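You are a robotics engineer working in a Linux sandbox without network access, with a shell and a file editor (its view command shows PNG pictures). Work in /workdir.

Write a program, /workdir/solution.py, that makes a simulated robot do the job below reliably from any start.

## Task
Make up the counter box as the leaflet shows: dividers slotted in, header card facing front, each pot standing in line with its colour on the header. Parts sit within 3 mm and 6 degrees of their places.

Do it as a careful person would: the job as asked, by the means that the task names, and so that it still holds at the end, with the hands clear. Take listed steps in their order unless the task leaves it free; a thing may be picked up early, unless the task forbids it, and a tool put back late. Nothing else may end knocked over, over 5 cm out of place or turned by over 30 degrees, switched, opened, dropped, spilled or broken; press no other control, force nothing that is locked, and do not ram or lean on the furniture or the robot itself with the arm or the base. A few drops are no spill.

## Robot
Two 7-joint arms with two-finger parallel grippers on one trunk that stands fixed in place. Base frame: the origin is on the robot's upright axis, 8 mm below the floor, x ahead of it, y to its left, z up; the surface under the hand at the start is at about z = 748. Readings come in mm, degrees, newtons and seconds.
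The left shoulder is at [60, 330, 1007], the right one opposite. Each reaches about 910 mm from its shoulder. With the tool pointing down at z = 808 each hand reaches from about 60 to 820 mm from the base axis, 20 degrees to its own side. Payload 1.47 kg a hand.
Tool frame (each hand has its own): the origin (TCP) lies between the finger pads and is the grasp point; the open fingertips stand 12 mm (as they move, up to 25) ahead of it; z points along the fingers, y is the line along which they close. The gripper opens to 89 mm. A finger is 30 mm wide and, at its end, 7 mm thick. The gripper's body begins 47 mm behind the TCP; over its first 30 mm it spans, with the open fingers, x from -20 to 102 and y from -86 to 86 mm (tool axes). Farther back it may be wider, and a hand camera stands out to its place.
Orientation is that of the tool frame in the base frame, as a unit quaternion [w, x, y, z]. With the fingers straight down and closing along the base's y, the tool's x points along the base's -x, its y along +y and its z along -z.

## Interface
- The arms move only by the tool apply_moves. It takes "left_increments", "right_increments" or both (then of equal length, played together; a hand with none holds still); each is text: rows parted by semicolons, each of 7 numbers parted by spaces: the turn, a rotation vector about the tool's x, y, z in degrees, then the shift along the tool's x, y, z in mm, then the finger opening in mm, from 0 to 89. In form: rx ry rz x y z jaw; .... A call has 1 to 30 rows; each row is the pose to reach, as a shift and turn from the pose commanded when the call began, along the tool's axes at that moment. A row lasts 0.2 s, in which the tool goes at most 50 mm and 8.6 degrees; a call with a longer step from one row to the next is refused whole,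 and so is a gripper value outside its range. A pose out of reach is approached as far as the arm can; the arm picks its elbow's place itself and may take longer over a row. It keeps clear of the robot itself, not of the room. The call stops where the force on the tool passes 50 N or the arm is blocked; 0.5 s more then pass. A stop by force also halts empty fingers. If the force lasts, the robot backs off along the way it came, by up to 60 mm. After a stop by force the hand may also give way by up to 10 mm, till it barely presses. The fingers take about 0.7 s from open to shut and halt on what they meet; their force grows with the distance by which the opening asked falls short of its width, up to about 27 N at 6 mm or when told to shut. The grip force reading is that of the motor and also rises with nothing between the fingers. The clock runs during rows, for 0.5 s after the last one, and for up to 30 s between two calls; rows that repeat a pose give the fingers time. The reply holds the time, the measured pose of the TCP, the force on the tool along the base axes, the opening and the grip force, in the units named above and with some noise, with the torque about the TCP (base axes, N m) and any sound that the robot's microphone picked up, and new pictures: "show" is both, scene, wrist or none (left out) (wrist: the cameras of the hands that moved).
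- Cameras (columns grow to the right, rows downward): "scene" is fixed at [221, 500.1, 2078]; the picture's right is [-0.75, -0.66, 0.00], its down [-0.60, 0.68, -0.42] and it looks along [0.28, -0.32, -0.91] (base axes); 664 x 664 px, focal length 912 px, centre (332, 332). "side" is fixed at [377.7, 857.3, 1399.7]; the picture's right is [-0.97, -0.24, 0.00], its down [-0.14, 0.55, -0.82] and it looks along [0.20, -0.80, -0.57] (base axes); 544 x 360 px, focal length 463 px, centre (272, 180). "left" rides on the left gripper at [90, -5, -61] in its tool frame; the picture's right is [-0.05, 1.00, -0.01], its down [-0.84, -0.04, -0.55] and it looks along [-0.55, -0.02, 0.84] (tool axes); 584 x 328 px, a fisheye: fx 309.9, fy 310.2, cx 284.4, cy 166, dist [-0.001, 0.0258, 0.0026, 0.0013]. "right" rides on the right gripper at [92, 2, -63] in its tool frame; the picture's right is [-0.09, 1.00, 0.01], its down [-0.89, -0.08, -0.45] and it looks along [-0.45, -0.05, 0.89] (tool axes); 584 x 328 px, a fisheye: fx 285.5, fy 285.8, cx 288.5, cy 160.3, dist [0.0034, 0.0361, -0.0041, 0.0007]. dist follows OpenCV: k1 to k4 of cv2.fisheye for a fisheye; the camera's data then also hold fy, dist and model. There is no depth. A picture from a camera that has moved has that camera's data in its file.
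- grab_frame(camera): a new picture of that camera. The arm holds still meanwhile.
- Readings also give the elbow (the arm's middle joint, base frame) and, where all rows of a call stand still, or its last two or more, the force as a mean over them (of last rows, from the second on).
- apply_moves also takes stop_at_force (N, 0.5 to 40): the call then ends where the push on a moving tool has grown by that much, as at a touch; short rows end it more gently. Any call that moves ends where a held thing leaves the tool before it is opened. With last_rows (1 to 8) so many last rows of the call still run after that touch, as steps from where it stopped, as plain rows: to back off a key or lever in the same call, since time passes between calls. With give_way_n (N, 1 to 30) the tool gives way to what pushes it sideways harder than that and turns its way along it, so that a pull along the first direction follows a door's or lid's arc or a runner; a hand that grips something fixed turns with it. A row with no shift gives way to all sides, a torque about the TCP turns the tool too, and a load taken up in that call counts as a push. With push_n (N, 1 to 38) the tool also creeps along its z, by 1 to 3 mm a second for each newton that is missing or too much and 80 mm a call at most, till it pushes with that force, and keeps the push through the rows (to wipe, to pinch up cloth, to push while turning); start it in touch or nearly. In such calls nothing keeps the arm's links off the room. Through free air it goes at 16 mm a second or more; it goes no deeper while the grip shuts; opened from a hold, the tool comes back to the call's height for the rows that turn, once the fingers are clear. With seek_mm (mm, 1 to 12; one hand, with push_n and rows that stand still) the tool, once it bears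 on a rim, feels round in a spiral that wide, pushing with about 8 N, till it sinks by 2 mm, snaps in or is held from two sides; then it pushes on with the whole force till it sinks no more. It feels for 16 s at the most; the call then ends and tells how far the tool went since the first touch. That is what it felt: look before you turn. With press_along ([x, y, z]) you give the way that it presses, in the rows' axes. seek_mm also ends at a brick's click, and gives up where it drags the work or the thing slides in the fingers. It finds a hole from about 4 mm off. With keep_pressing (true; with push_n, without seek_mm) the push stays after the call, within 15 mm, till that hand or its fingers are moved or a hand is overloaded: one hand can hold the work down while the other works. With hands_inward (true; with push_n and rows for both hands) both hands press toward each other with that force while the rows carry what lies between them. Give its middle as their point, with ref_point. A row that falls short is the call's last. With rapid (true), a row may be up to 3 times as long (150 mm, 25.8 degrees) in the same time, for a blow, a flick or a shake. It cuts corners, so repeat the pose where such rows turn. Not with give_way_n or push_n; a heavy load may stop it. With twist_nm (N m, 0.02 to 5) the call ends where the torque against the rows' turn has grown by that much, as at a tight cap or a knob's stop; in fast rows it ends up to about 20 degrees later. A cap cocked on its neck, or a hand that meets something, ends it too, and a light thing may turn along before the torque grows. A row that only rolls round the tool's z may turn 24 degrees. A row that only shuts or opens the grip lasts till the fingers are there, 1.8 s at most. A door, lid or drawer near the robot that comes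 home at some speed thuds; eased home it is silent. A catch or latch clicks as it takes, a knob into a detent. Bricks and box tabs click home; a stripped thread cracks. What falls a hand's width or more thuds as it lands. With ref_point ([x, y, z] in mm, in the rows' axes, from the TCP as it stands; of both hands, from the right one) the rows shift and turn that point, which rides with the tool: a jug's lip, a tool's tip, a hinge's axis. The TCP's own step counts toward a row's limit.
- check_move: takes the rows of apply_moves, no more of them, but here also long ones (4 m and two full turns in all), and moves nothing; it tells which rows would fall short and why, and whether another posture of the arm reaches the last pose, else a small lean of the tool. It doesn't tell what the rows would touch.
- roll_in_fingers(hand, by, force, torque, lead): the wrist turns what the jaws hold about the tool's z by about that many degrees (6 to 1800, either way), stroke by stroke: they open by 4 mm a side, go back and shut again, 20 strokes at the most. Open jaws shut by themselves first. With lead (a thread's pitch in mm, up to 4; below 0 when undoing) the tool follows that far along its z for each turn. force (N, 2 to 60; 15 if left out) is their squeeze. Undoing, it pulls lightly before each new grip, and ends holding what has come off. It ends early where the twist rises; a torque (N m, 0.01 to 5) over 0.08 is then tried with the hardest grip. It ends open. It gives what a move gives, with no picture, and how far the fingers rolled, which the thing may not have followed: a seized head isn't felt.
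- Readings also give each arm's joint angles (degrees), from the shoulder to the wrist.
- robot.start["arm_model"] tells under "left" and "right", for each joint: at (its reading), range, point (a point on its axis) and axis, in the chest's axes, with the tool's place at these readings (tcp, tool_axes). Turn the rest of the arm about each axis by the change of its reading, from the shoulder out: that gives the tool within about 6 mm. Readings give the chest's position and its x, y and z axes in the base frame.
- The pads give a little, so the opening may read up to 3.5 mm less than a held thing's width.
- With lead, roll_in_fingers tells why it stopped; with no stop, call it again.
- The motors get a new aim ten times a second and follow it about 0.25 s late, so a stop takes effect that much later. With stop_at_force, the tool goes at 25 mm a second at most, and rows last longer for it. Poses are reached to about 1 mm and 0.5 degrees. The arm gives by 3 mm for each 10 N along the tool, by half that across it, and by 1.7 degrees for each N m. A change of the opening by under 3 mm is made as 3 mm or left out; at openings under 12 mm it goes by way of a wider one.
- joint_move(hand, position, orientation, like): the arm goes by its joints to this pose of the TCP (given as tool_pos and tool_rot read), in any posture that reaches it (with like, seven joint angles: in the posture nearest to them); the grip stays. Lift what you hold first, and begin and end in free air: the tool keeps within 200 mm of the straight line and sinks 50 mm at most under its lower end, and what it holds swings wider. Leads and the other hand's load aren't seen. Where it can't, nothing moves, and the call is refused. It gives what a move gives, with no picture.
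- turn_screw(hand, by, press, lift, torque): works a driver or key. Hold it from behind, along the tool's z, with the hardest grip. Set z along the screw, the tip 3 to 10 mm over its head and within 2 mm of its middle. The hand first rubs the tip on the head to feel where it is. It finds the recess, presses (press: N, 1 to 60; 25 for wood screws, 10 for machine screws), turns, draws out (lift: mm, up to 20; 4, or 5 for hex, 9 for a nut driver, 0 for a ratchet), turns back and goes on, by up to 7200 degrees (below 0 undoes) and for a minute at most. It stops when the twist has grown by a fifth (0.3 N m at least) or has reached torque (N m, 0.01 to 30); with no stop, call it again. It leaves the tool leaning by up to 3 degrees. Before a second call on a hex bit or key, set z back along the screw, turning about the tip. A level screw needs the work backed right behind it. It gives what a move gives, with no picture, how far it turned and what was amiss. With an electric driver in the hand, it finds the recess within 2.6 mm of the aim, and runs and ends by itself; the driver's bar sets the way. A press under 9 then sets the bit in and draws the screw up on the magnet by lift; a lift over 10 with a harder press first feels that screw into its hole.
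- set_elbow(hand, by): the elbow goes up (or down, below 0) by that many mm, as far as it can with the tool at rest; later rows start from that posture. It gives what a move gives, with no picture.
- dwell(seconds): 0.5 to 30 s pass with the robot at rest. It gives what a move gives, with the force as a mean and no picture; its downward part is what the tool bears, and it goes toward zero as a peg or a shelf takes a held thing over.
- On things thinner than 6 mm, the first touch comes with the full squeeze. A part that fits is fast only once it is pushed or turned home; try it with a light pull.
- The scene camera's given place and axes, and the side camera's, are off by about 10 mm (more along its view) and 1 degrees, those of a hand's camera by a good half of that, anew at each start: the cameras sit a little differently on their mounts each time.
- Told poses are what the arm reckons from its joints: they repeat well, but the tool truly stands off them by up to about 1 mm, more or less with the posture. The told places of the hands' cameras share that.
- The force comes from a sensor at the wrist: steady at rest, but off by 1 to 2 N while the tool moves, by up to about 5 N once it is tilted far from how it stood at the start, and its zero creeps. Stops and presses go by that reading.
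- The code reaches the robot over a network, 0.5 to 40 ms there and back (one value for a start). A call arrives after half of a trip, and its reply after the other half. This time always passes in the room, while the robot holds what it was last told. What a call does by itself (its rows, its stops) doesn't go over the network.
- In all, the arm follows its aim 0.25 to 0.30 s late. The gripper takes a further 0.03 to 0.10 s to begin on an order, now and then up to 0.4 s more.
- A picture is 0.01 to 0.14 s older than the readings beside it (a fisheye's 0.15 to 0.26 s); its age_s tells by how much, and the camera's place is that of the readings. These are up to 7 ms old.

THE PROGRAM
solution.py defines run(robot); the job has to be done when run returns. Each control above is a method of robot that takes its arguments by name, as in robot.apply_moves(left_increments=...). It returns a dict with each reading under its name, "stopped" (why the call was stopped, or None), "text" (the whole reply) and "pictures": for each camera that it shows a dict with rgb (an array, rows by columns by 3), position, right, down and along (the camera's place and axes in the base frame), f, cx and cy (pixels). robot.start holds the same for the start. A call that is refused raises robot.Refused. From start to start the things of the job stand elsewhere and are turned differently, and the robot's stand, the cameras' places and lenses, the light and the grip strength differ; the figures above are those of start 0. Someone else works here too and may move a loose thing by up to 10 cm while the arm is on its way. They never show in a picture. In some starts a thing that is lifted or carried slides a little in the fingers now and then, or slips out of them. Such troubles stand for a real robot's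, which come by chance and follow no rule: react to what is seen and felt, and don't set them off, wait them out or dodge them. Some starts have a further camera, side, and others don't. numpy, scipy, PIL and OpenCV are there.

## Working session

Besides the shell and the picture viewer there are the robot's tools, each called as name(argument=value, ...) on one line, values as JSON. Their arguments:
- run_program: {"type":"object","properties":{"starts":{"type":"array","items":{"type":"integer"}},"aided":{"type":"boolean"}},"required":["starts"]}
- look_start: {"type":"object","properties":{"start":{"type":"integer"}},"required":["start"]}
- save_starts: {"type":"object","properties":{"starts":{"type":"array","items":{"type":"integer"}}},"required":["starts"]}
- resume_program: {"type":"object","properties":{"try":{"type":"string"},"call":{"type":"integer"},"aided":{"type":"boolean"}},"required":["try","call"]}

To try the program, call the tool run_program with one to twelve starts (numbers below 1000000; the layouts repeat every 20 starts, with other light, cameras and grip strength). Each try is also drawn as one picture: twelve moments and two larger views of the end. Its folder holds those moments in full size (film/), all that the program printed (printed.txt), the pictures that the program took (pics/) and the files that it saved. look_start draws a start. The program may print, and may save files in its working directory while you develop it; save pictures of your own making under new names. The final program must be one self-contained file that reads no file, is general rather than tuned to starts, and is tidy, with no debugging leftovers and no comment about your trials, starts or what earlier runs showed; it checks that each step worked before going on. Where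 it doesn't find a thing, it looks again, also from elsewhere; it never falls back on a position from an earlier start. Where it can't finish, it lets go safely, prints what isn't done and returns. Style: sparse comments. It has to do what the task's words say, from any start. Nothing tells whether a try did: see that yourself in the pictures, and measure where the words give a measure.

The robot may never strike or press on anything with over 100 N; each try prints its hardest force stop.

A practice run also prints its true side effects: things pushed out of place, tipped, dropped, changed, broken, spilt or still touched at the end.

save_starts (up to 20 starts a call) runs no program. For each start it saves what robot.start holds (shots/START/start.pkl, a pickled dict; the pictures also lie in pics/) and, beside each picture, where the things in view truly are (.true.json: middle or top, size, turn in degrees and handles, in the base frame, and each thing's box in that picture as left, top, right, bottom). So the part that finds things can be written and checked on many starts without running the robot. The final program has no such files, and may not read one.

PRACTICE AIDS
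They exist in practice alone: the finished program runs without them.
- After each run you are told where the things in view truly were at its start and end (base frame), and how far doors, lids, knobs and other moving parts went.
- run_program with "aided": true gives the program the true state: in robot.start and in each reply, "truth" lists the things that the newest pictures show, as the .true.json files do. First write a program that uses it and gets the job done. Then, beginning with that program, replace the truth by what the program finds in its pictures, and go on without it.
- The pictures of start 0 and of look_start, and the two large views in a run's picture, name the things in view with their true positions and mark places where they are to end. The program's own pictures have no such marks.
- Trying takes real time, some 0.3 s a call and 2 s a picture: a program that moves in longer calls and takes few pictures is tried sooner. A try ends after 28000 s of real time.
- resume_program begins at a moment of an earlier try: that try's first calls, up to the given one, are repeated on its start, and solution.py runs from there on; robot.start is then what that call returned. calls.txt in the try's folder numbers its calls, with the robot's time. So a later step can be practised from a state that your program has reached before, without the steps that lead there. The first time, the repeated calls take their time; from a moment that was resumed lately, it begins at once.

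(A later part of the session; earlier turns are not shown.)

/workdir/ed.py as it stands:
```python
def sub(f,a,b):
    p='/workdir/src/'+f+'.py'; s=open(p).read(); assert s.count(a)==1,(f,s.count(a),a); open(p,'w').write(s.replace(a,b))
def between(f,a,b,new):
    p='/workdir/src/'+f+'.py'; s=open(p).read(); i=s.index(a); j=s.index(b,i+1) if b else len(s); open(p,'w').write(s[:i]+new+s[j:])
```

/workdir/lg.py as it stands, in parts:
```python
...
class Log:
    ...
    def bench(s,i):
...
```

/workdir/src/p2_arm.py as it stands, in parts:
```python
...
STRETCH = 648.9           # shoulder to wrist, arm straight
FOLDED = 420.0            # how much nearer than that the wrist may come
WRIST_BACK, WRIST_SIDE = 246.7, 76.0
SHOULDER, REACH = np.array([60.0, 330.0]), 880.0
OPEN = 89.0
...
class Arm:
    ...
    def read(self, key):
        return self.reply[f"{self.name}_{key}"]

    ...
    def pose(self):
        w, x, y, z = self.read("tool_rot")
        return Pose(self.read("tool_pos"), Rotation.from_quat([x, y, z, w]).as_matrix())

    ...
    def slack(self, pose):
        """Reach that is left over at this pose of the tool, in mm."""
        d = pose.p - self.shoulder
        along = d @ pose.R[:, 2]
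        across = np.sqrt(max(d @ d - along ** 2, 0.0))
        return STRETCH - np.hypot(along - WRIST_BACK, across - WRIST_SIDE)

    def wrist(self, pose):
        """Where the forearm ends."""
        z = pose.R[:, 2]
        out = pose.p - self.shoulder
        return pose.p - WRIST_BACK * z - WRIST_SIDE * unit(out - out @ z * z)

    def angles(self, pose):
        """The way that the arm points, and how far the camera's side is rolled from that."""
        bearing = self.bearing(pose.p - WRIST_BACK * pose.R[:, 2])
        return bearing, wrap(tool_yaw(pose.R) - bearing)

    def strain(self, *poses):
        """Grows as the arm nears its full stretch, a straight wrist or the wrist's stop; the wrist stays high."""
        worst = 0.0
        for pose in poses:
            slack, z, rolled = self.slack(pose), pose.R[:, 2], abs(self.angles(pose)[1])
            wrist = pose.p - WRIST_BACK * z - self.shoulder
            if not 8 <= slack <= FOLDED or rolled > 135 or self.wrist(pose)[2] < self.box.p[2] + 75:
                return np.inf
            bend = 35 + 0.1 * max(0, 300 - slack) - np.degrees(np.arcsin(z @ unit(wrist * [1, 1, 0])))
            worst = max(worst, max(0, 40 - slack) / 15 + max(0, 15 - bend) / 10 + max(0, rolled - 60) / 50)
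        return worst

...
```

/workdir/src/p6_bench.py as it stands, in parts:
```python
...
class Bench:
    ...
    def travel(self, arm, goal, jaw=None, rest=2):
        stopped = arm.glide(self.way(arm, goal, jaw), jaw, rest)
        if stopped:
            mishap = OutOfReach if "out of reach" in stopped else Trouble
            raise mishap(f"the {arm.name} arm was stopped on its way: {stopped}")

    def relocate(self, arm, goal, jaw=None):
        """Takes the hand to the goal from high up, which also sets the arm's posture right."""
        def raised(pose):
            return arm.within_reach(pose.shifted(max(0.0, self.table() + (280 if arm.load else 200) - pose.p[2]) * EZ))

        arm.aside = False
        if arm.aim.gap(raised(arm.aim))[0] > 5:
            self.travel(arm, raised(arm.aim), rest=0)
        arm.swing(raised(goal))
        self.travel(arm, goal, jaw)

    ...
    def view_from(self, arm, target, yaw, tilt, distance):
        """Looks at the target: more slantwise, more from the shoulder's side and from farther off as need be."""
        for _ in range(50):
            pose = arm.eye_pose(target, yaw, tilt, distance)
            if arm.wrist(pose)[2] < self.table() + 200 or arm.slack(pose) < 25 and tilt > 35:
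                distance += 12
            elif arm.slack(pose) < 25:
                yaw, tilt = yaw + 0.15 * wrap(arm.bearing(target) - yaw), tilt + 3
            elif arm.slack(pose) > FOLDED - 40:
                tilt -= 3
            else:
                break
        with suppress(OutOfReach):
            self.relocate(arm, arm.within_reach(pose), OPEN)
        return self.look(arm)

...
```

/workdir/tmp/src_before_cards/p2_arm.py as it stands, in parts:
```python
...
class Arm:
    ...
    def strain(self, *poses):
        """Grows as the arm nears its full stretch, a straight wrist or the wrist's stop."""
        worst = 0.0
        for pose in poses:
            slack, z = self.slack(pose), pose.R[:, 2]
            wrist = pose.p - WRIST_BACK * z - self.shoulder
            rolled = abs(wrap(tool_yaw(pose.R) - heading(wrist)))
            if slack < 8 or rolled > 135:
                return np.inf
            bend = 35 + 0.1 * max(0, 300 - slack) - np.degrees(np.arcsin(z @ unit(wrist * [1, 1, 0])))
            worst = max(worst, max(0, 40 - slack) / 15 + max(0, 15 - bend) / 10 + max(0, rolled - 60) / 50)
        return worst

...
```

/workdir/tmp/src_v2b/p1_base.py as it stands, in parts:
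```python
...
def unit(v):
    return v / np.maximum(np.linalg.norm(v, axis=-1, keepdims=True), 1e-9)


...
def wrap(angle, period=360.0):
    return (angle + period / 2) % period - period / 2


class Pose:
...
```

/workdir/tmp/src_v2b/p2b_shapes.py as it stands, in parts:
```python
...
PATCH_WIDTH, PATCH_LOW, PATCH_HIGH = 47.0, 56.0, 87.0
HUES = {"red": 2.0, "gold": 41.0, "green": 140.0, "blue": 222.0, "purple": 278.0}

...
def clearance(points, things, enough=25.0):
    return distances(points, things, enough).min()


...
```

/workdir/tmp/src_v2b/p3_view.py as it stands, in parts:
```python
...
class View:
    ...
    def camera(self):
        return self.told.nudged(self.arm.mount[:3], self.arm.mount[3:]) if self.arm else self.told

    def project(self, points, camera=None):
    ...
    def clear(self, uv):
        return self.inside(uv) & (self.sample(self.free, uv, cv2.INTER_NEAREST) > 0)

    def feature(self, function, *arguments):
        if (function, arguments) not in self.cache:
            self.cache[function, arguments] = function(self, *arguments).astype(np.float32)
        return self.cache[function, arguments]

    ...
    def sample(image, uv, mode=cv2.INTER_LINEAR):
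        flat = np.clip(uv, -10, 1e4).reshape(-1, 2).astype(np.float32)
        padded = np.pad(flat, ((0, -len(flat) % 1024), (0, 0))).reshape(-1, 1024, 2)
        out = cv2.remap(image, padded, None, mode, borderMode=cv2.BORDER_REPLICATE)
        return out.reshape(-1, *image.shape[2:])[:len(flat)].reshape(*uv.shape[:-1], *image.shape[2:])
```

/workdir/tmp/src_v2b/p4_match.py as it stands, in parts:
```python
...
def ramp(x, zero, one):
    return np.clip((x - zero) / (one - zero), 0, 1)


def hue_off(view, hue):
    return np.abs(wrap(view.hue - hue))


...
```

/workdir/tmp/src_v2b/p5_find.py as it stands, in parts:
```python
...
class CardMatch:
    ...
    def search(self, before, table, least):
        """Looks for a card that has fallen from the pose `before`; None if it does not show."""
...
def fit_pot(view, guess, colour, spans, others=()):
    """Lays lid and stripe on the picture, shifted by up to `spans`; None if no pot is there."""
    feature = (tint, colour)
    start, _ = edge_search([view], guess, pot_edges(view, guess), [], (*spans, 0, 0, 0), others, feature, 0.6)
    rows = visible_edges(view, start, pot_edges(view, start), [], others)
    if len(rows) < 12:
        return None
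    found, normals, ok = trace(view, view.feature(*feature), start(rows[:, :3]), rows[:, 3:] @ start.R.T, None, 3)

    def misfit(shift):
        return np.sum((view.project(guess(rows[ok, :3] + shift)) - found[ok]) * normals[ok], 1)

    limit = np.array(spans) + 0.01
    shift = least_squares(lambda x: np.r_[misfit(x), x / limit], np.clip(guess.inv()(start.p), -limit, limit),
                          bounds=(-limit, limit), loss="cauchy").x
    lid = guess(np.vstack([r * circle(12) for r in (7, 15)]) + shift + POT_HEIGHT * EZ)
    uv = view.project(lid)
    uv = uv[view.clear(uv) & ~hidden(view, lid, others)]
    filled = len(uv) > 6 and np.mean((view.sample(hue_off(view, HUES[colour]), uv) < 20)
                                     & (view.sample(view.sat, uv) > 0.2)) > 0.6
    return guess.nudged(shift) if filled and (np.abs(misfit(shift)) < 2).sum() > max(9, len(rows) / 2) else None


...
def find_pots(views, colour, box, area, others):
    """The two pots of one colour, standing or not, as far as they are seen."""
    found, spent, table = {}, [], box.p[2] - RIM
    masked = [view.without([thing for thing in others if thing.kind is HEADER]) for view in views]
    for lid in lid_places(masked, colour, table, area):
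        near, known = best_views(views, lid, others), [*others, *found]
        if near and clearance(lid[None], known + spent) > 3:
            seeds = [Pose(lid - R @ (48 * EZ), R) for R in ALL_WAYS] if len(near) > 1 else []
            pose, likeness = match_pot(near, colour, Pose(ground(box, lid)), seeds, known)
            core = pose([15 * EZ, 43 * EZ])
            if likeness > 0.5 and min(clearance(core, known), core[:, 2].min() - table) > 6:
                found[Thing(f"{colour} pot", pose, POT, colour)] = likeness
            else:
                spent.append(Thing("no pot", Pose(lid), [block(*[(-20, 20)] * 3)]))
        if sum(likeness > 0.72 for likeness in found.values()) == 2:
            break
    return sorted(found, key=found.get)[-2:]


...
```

```bash
cd /workdir && python lg.py 037_start324 70 71 72 73; cat src/p3_view.py; sed -n 1,75p src/p4_match.py
```

```text
# ---------------------------------------------------------------- pictures

class View:
    """A picture with its camera; `arm.mount` corrects the told place of a hand camera."""

    def __init__(self, picture, arm=None):
        self.told, self.arm = told_camera(picture), arm
        self.tool, self.jaw = (arm.pose, arm.gap) if arm else (None, None)
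        self.focal = np.array([picture["f"], picture.get("fy", picture["f"])])
        self.centre = np.array([picture["cx"], picture["cy"]])
        self.dist = np.array(picture["dist"]) if picture.get("model") == "fisheye" else None
        self.rgb = np.asarray(picture["rgb"], np.float32)
        self.size = np.array(self.rgb.shape[1::-1])
        self.cache = {}
        self.balance()
        self.free = np.ones(self.rgb.shape[:2], np.float32)
        if arm:
            self.free = self.without([Thing("fingers", self.tool, finger_blocks(self.jaw))]).free

    def without(self, things):
        """The same picture with these things masked out."""
        view, free = copy.copy(self), np.ones_like(self.free)
        for thing in things:
            for b in thing.blocks:
                points = thing.pose(lattice(*(b + [[-1.5], [1.5]]).T, step=15))
                outline = self.project(points[(points - self.camera.p) @ self.camera.R[:, 2] > 20])
                if len(outline):
                    cv2.fillConvexPoly(free, cv2.convexHull(np.rint(outline).astype(np.int32)), 0)
        view.free = self.free * cv2.erode(free, np.ones((7, 7)))
        return view

    def balance(self):
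        """Takes the grey table as white, then works out hue and saturation."""
        smooth = cv2.GaussianBlur(self.rgb, (0, 0), 0.8) + 2
        pixels = smooth[::4, ::4].reshape(-1, 3)
        pixels = pixels[(pixels.min(1) > 45) & (pixels.max(1) < 245)]
        tint = np.log(pixels / pixels[:, 1:2]) if len(pixels) else np.zeros((1, 3))
        white = np.zeros(3)
        for width in (0.3, 0.2, 0.12, 0.08, 0.08):
            near = np.linalg.norm(tint - white, axis=1) < width
            if near.sum() > 50:
                white = np.median(tint[near], axis=0)
        self.white = np.exp(white).astype(np.float32)
        self.colour = smooth / self.white
        self.hue, self.sat, self.value = cv2.split(cv2.cvtColor(self.colour, cv2.COLOR_RGB2HSV))

    @property
    def camera(self):
        return self.told.nudged(self.arm.mount[:3], self.arm.mount[3:]) if self.arm else self.told

    def project(self, points, camera=None):
        camera = camera or self.camera
        c = (np.asarray(points) - camera.p) @ camera.R
        if self.dist is None:
            return self.centre + self.focal * c[..., :2] / np.maximum(c[..., 2:], 1e-3)
        r = np.maximum(np.hypot(c[..., 0], c[..., 1]), 1e-9)
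        t = np.arctan2(r, c[..., 2])
        bent = t * np.polyval(np.r_[self.dist[::-1], 1], np.minimum(t * t, 2.0))
        return self.centre + self.focal * c[..., :2] * (bent / r)[..., None]

    def rays(self, uv):
        xy = (np.asarray(uv, float) - self.centre) / self.focal
        if self.dist is None:
            return unit(np.concatenate([xy, np.ones_like(xy[..., :1])], -1)) @ self.camera.R.T
        t = bent = np.linalg.norm(xy, axis=-1, keepdims=True)
        for _ in range(8):
            t = bent / np.polyval(np.r_[self.dist[::-1], 1], t * t)
        return np.concatenate([unit(xy) * np.sin(t), np.cos(t)], -1) @ self.camera.R.T

    def on_level(self, uv, z):
        d, eye = self.rays(uv), self.camera.p
        return eye + d * (z - eye[2]) / np.minimum(d[..., 2:], -1e-3)

    def inside(self, uv, margin=3):
        return np.all((uv >= margin) & (uv <= self.size - 1 - margin), axis=-1)

    def clear(self, uv):
        return self.inside(uv) & (self.sample(self.free, uv, cv2.INTER_NEAREST) > 0)

    def feature(self, function, *arguments):
        if (function, arguments) not in self.cache:
            self.cache[function, arguments] = function(self, *arguments).astype(np.float32)
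        return self.cache[function, arguments]

    def blurred(self, width, feature=None):
        if (width, feature) not in self.cache:
            image = self.feature(*feature) if feature else self.rgb
            self.cache[width, feature] = cv2.GaussianBlur(image, (0, 0), 0.7 * width)
        return self.cache[width, feature]

    @staticmethod
    def sample(image, uv, mode=cv2.INTER_LINEAR):
        flat = np.clip(uv, -10, 1e4).reshape(-1, 2).astype(np.float32)
        padded = np.pad(flat, ((0, -len(flat) % 1024), (0, 0))).reshape(-1, 1024, 2)
        out = cv2.remap(image, padded, None, mode, borderMode=cv2.BORDER_REPLICATE)
        return out.reshape(-1, *image.shape[2:])[:len(flat)].reshape(*uv.shape[:-1], *image.shape[2:])


# ---------------------------------------------------------------- matching

def ramp(x, zero, one):
    return np.clip((x - zero) / (one - zero), 0, 1)


def hue_off(view, hue):
    return np.abs(wrap(view.hue - hue))


def brown(view):
    return ramp(hue_off(view, 32), 16, 10) * ramp(view.sat, 0.18, 0.36) * ramp(view.sat, 0.84, 0.74)


def warmth(view):
    return (view.colour[..., 0] - view.colour[..., 2]) * ramp(view.sat, 0.8, 0.7)


def dark(view):
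    return ramp(view.value, 75, 50) * ramp(view.sat, 0.45, 0.3)


def pale(view):
    return ramp(view.sat, 0.3, 0.18)


def whiteness(view):
    return 100 * np.log(view.colour.min(-1) + 12)


def whiter_than_table(view):
    white = view.feature(whiteness)
    return ramp(white - np.median(white[view.sat < 0.2]), 0, 40)


def tone(view, width):
    return np.log(view.blurred(width) + 12)


def golden(view):
    return view.sat + wrap(view.hue - HUES["gold"]) / 70 + view.value / 1500


def board_shade(views, box):
    """How golden the empty box looks to a camera; gold paint has to look more so."""
    points = box(lattice((-50, 50), (-128, 128), (0, 0), step=6))
    return np.median([view.sample(golden(view), view.project(points)) for view in views])


def painted(view, colour):
    saturated = ramp(view.sat, 0.28, 0.38)
    if colour == "gold":
        return ramp(hue_off(view, 43), 16, 9) * ramp(golden(view) - view.arm.board, 0.04, 0.15) * saturated
    return ramp(hue_off(view, HUES[colour]), 24, 17) * saturated


def vivid(view):
    return np.max([painted(view, colour) for colour in HUES], axis=0)


def tint(view, colour):
    """How far each pixel leans towards the colour."""
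    pure = np.cos(np.radians(HUES[colour] - np.array([0, 120, 240])))
    return 210 * np.log(view.blurred(0.7) / view.white + 100) @ pure


BROWN, DARK, VIVID = (brown,), (dark,), (vivid,)


def top_scores(views, layers, yaws, level, area, cell=3.0):
    """Slides layers of (feature, height, points, weight) over the table; gives places and scores by yaw."""
    r = int(np.ceil(max(np.linalg.norm(points, axis=1).max() for _, _, points, _ in layers) / cell)) + 2
    xs, ys = (lo + cell * np.arange(-r, int((hi - lo) / cell) + r + 1) for lo, hi in area)
```

View /workdir/tmp/a.png

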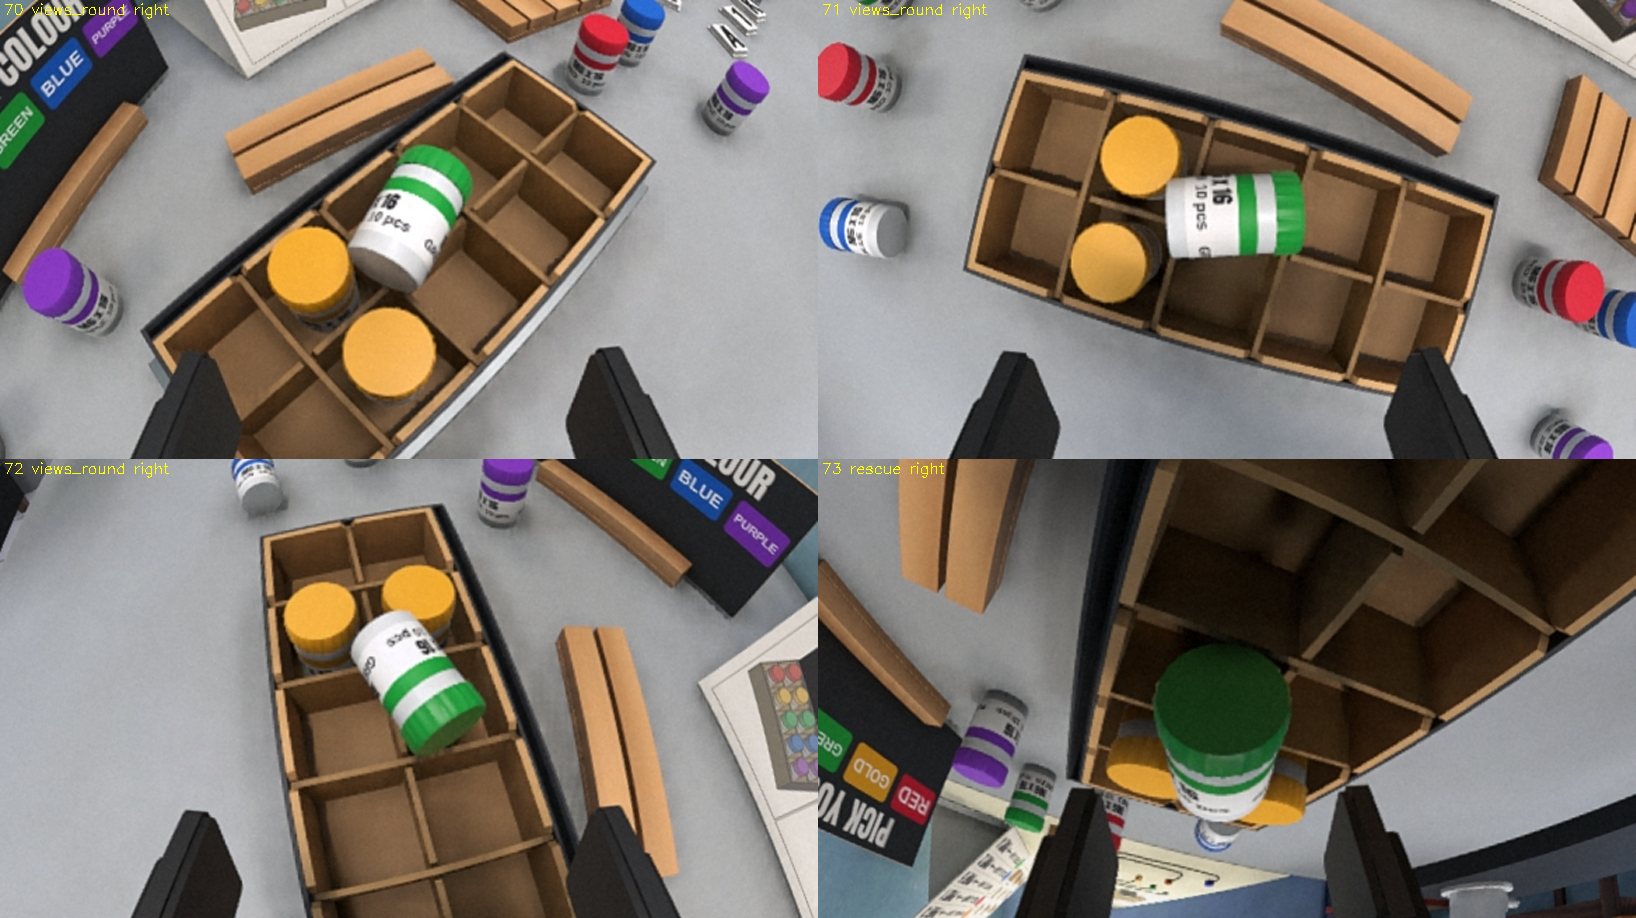

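```bash
cd /workdir && cat > t52.py <<'E'
from lg import *
import re,os
S={}
for d in sorted(glob.glob('runs/03[567]_*')):
    ids=[int(m) for m in re.findall(r'pic (\d+) rescue',open(d+'/out.txt').read())]
    plans=re.findall(r'rescue plan (\w+) pot \[([^\]]*)\]',open(d+'/out.txt').read())
    if not ids: continue
    L=Log(os.path.basename(d))
    for i,(c,at) in zip(ids,plans):
        b,v=L.bench(i); at=np.array(at.split(),float)
        pot=min([t for t in b.things if t.blocks is POT],key=lambda t:np.linalg.norm(t.pose(29*EZ)-at))
        sk=POT_SKIN[POT_SKIN[:,6]>0]; P=pot.pose(sk[:,:3]); N=unit(sk[:,3:6])@pot.pose.R.T
        ok=np.sum(N*unit(v.camera.p-P),1)>.4; uv=v.project(P[ok]); uv=uv[v.clear(uv)]
        if len(uv)<4: continue
        h=wrap(v.sample(v.hue,uv,0)-HUES[c]); s=v.sample(v.sat,uv,0); val=v.sample(v.value,uv,0)
        S.setdefault(c,[]).append((*np.percentile(h,[25,75]),np.percentile(s,25),np.percentile(val,25),v.sample(v.feature(painted,c),uv).mean()))
for c,v in S.items():
    v=np.array(v); print(c,len(v)); print(v[np.argsort(v[:,4])][:6].round(2).T)
E
python t52.py
```

```text
Traceback (most recent call last):
  File "/workdir/t52.py", line 13, in <module>
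    ok=np.sum(N*unit(v.camera.p-P),1)>.4; uv=v.project(P[ok]); uv=uv[v.clear(uv)]
                                                                     ~~~~~~~^^^^
  File "/workdir/src/p3_view.py", line 80, in clear
    return self.inside(uv) & (self.sample(self.free, uv, cv2.INTER_NEAREST) > 0)
                              ~~~~~~~~~~~^^^^^^^^^^^^^^^^^^^^^^^^^^^^^^^^^^
  File "/workdir/src/p3_view.py", line 97, in sample
    out = cv2.remap(image, padded, None, mode, borderMode=cv2.BORDER_REPLICATE)
cv2.error: OpenCV(4.12.0) /io/opencv/modules/imgproc/src/imgwarp.cpp:1703: error: (-215:Assertion failed) !_map1.empty() in function 'remap'
```

```bash
cd /workdir && python - <<'E'
from ed import *
sub('p3_view','(0, -len(flat) % 1024)','(0, 1024 - len(flat) % 1024)')
E
python t52.py; cat t41.py
```

```text
purple 14
[[ -0.89  -7.02 -10.99  -2.88 -11.5  -12.29]
 [  3.98  -1.71  -9.19  -0.55  -9.72  -8.84]
 [  0.38   0.59   0.68   0.58   0.69   0.56]
 [ 72.86  48.11  49.64  41.44  45.    48.92]
 [  0.79   0.81   0.93   0.95   0.96   0.98]]
red 11
[[  3.48  -7.91  -2.67  -9.26  -7.68  -5.65]
 [  6.08  -7.08  -1.49  -8.25  -6.55  -4.42]
 [  0.24   0.71   0.56   0.75   0.66   0.67]
 [ 94.22 122.46 102.13  67.47 114.19  64.94]
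 [  0.55   0.93   1.     1.     1.     1.  ]]
green 16
[[-36.11 -26.75 -26.81 -26.59 -27.13 -27.52]
 [-29.65 -24.1  -23.6  -23.62 -23.4  -22.36]
 [  0.59   0.59   0.58   0.58   0.57   0.58]
 [ 62.15  52.77  55.79  57.55  57.09  56.1 ]
 [  0.     0.14   0.14   0.16   0.17   0.18]]
gold 6
[[-1.97 -1.02  4.12 -1.57 -1.51  0.39]
 [-0.64 -0.19  5.92 -0.76 -0.21  1.11]
 [ 0.65  0.74  0.87  0.78  0.68  0.61]
 [51.07 57.87 73.52 58.99 73.25 67.1 ]
 [ 0.96  1.    1.    1.    1.    1.  ]]
blue 13
[[  1.05  -0.55   1.26  -0.87   4.33   5.46]
 [  2.61   0.64   2.01  -0.38   5.82   8.14]
 [  0.46   0.72   0.75   0.71   0.67   0.61]
 [105.32  55.4   57.71  70.19  96.32  45.86]
 [  0.86   0.93   0.93   0.96   0.99   1.  ]]
from lg import *
L=Log(sys.argv[1]); i,j=int(sys.argv[2]),int(sys.argv[3])
b,_=L.bench(i); V=[L.view(k) for k in range(i,j+1)]; P=Pots(b); P.find(V)
T=[t for v in V[:3] for t in v.truth if 'pot' in t['name']]
for p in P.all:
    c=p.pose(29*EZ); t=min(T,key=lambda t:np.linalg.norm(c-t['centre'])); print(p.name,(c-t['centre']).round(1),round(p.pose.tilt),t['tilt'],P.stands(p),round(clearance(p.pose([25*EZ]),b.obstacles(p)[1:]),1))
    if not P.stands(p): plan_rescue(b,p)
```

```bash
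cd /workdir && python - <<'E'
from ed import *
sub('p2b_shapes','"green": 140.0','"green": 133.0')
sub('p4_match','''def brown(view):''','''def off_colour(view, colour):
    """Green changes its hue most with the light."""
    return hue_off(view, HUES[colour]) / (2 if colour == "green" else 1)


def brown(view):''')
sub('p4_match','ramp(hue_off(view, HUES[colour]), 24, 17)','ramp(off_colour(view, colour), 24, 17)')
sub('p5_find','view.sample(hue_off(view, HUES[colour]), uv)','view.sample(off_colour(view, colour), uv)')
sub('p5_find','''            if likeness > 0.5 and min(clearance(core, known), core[:, 2].min() - table) > 6:''','''            borne = 6 < min(clearance(core, known, 50), core[:, 2].min() - table) < 45
            if likeness > 0.5 and borne:''')
sub('p2_arm','''            wrist = pose.p - WRIST_BACK * z - self.shoulder
            if not 8 <= slack <= FOLDED or rolled > 135 or self.wrist(pose)[2] < self.box.p[2] + 75:
                return np.inf
            bend = 35 + 0.1 * max(0, 300 - slack) - np.degrees(np.arcsin(z @ unit(wrist * [1, 1, 0])))
''','''            wrist, out = self.wrist(pose), unit((pose.p - WRIST_BACK * z - self.shoulder) * [1, 1, 0])
            cramped = np.hypot(*wrist[:2]) < TRUNK_ROOM or wrist[2] < self.box.p[2] + 75
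            if cramped or not 8 <= slack <= FOLDED or rolled > 135:
                return np.inf
            bend = 35 + 0.1 * max(0, 300 - slack) - np.degrees(np.arcsin(z @ out))
''')
sub('p2_arm','''the wrist's stop; the wrist stays high."""''','''the wrist's stop."""''')
sub('p2_arm','''WRIST_BACK, WRIST_SIDE =''','''TRUNK_ROOM = 280.0
WRIST_BACK, WRIST_SIDE =''')
sub('p6_bench','''mishap = OutOfReach if "out of reach" in stopped else Trouble''','''mishap = OutOfReach if "out of reach" in stopped or "robot's body" in stopped else Trouble''')
sub('p6_bench','''            self.travel(arm, raised(arm.aim), rest=0)
''','''            with suppress(OutOfReach):
                self.travel(arm, raised(arm.aim), rest=0)
''')
E
python t52.py | grep -A5 green; python t8.py > tmp/t8new.txt; grep -c '!!!' tmp/t8new.txt; grep -c "inf/inf" tmp/t8new.txt; python - <<'E'
import re,glob,numpy as np
# joint-1 extremes seen in logs, by tag
R=[]
for f in glob.glob('/workdir/runs/03[0-7]*/out.txt'):
    for l in open(f):
        m=re.search(r'\[(-?\d+(?:, -?\d+){6})\]',l)
        if m:
            j=[int(x) for x in m.group(1).split(',')]; w=l.split(); tag=w[2] if w[0]=='pic' else w[0]
            if j[0]>95 or j[1]>75 or j[1]<-40 or j[3]>160: R.append((tag,j,f[14:26]))
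from collections import Counter
print(Counter(r[0] for r in R))
for r in R[:40]: print(r)
E
```

```text
green 16
[[-29.11 -20.52   1.77   4.8    4.28   6.12]
 [-22.65 -15.36   3.26   5.9    5.73   7.25]
 [  0.59   0.58   0.62   0.74   0.64   0.62]
 [ 62.15  56.1   56.83  84.62  92.8   49.47]
 [  1.     1.     1.     1.     1.     1.  ]]
0
0
Counter({'inspect': 20, 'overview': 17, 'calibrate': 14, 'views_round': 12, 'lowered': 11, 'gripped': 2, 'pick_up': 2, 'rescue': 1, 'rested': 1, 'lifted': 1, 'take': 1, 'sight': 1})
('inspect', [53, -45, -26, 156, 37, 17, -65], '030_start168')
('views_round', [-68, 85, 83, 123, -44, 28, -51], '030_start168')
('calibrate', [96, 40, -61, 133, -6, -28, 44], '036_start316')
('lowered', [90, 91, -68, 81, 46, 11, 46], '036_start316')
('views_round', [31, -105, -71, 181, -89, 78, 35], '036_start316')
('lowered', [119, 70, -66, 124, -10, 0, 97], '036_start316')
('calibrate', [-24, -3, 44, 163, 16, -33, -4], '036_start314')
('views_round', [-28, -50, 11, 179, 29, 24, -31], '036_start314')
('rescue', [-31, -12, 0, 161, 50, 31, 69], '036_start314')
('views_round', [18, -17, -10, 161, -26, 7, 26], '036_start312')
('calibrate', [99, 37, -57, 133, 4, -25, 34], '033_start176')
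('views_round', [101, 45, -41, 103, -33, 61, 124], '030_start161')
('calibrate', [97, 40, -54, 127, 5, -22, 35], '031_start173')
('inspect', [2, -46, 54, 148, -28, 27, 81], '031_start173')
('gripped', [82, 77, -57, 94, 28, -8, -44], '031_start173')
('calibrate', [105, 47, -80, 126, -59, -25, 98], '030_start164')
('calibrate', [107, 55, -79, 119, -61, -26, 109], '035_start306')
('calibrate', [14, 8, 9, 163, 15, -52, -4], '035_start306')
('calibrate', [100, 39, -63, 133, -10, -24, 49], '037_start324')
('calibrate', [109, 49, -82, 124, -65, -26, 108], '037_start319')
('rested', [134, 69, -64, 148, 14, -10, 80], '037_start319')
('calibrate', [100, 37, -58, 133, 2, -25, 37], '031_start176')
('views_round', [2, -17, -9, 166, -29, 0, 23], '031_start176')
('overview', [21, -42, 0, 155, -14, 37, 25], '031_start176')
('pick_up', [102, 53, -62, 115, -54, 5, 12], '031_start176')
('overview', [21, -41, 0, 155, -13, 38, 24], '031_start176')
('pick_up', [104, 63, -64, 114, -26, 0, -4], '031_start176')
('gripped', [97, 68, -62, 107, -25, -1, -4], '031_start176')
('lifted', [97, 61, -62, 108, -27, 0, -7], '031_start176')
('calibrate', [-14, -3, 31, 164, 11, -32, -2], '031_start174')
('overview', [-3, -46, 0, 154, 2, 45, -4], '031_start174')
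('inspect', [-21, -41, 32, 145, 66, 58, 97], '031_start174')
('inspect', [-21, -41, 32, 145, 66, 58, 97], '031_start174')
('lowered', [103, 48, -59, 128, -16, -2, 80], '036_start317')
('lowered', [-49, 76, 64, 134, -37, 5, -64], '036_start317')
('take', [127, 43, -83, 130, 48, 44, 18], '037_start320')
('overview', [-6, -41, 0, 155, 5, 32, -8], '030_start170')
('overview', [-6, -41, 0, 155, 4, 32, -8], '030_start170')
('overview', [-6, -41, 0, 155, 4, 32, -8], '030_start170')
('views_round', [-105, -68, 127, 57, -19, 59, 95], '030_start170')
```

```bash
cd /workdir && python - <<'E'
from ed import *
sub('p6_bench','''            elif arm.slack(pose) > FOLDED - 40:
''','''            elif arm.cramped(pose):
''')
sub('p2_arm','''            wrist, out = self.wrist(pose), unit((pose.p - WRIST_BACK * z - self.shoulder) * [1, 1, 0])
            cramped = np.hypot(*wrist[:2]) < TRUNK_ROOM or wrist[2] < self.box.p[2] + 75
            if cramped or not 8 <= slack <= FOLDED or rolled > 135:
                return np.inf
''','''            if slack < 8 or rolled > 135 or self.cramped(pose) or self.wrist(pose)[2] < self.box.p[2] + 75:
                return np.inf
            out = unit((pose.p - WRIST_BACK * z - self.shoulder) * [1, 1, 0])
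''')
sub('p2_arm','''    def angles(self, pose):''','''    def cramped(self, pose):
        """Whether the wrist would be close to the shoulder or the trunk."""
        return self.slack(pose) > 400 or np.hypot(*self.wrist(pose)[:2]) < 270

    def angles(self, pose):''')
sub('p2_arm','''FOLDED = 420.0            # how much nearer than that the wrist may come
TRUNK_ROOM = 280.0
''','')
E
cat > t53.py <<'E'
from lg import *
import os
S={}
for d in sorted(glob.glob('runs/03[05]_*'))[::2]:
    L=Log(os.path.basename(d)); b,_=L.bench(len(L)-1)
    for p in L.L[:-1]:
        a=[a for a in b.arms if a.name==p['cam']][0]; P=Pose(*p['arms'][a.name][:2])
        S.setdefault(p['tag'],[]).append((a.slack(P),np.hypot(*a.wrist(P)[:2]),a.cramped(P)))
for k,v in S.items():
    v=np.array(v); print(k,len(v),'slack max',v[:,0].max().round(),'radius',np.percentile(v[:,1],[0,10,50]).round(),'cramped',v[:,2].sum())
E
python t53.py
```

```text
calibrate 90 slack max 429.0 radius [309. 342. 407.] cramped 1.0
overview 168 slack max 388.0 radius [334. 394. 470.] cramped 0.0
sight 26 slack max 371.0 radius [393. 403. 459.] cramped 0.0
take 150 slack max 394.0 radius [334. 405. 595.] cramped 0.0
views_round 279 slack max 405.0 radius [261. 360. 451.] cramped 2.0
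pick_up 7 slack max 172.0 radius [384. 426. 558.] cramped 0.0
inspect 24 slack max 420.0 radius [235. 406. 545.] cramped 2.0
slot_in 52 slack max 264.0 radius [433. 456. 484.] cramped 0.0
watch 104 slack max 417.0 radius [320. 365. 535.] cramped 4.0
put 186 slack max 300.0 radius [385. 461. 526.] cramped 0.0
rescue 6 slack max 276.0 radius [319. 355. 447.] cramped 0.0
```

```bash
cd /workdir && python - <<'E'
from ed import *
sub('p2_arm','self.slack(pose) > 400 or np.hypot(*self.wrist(pose)[:2]) < 270','self.slack(pose) > 425 or np.hypot(*self.wrist(pose)[:2]) < 290')
E
python t8.py > tmp/t8new.txt; grep -c '!!!' tmp/t8new.txt; grep -c "inf/inf" tmp/t8new.txt; echo '{"plan": {"pot": [1,3,5,8,10], "far": 0.5, "push": 0}, "skip": []}' > tmp/x1.json
```

```text
0
0
```

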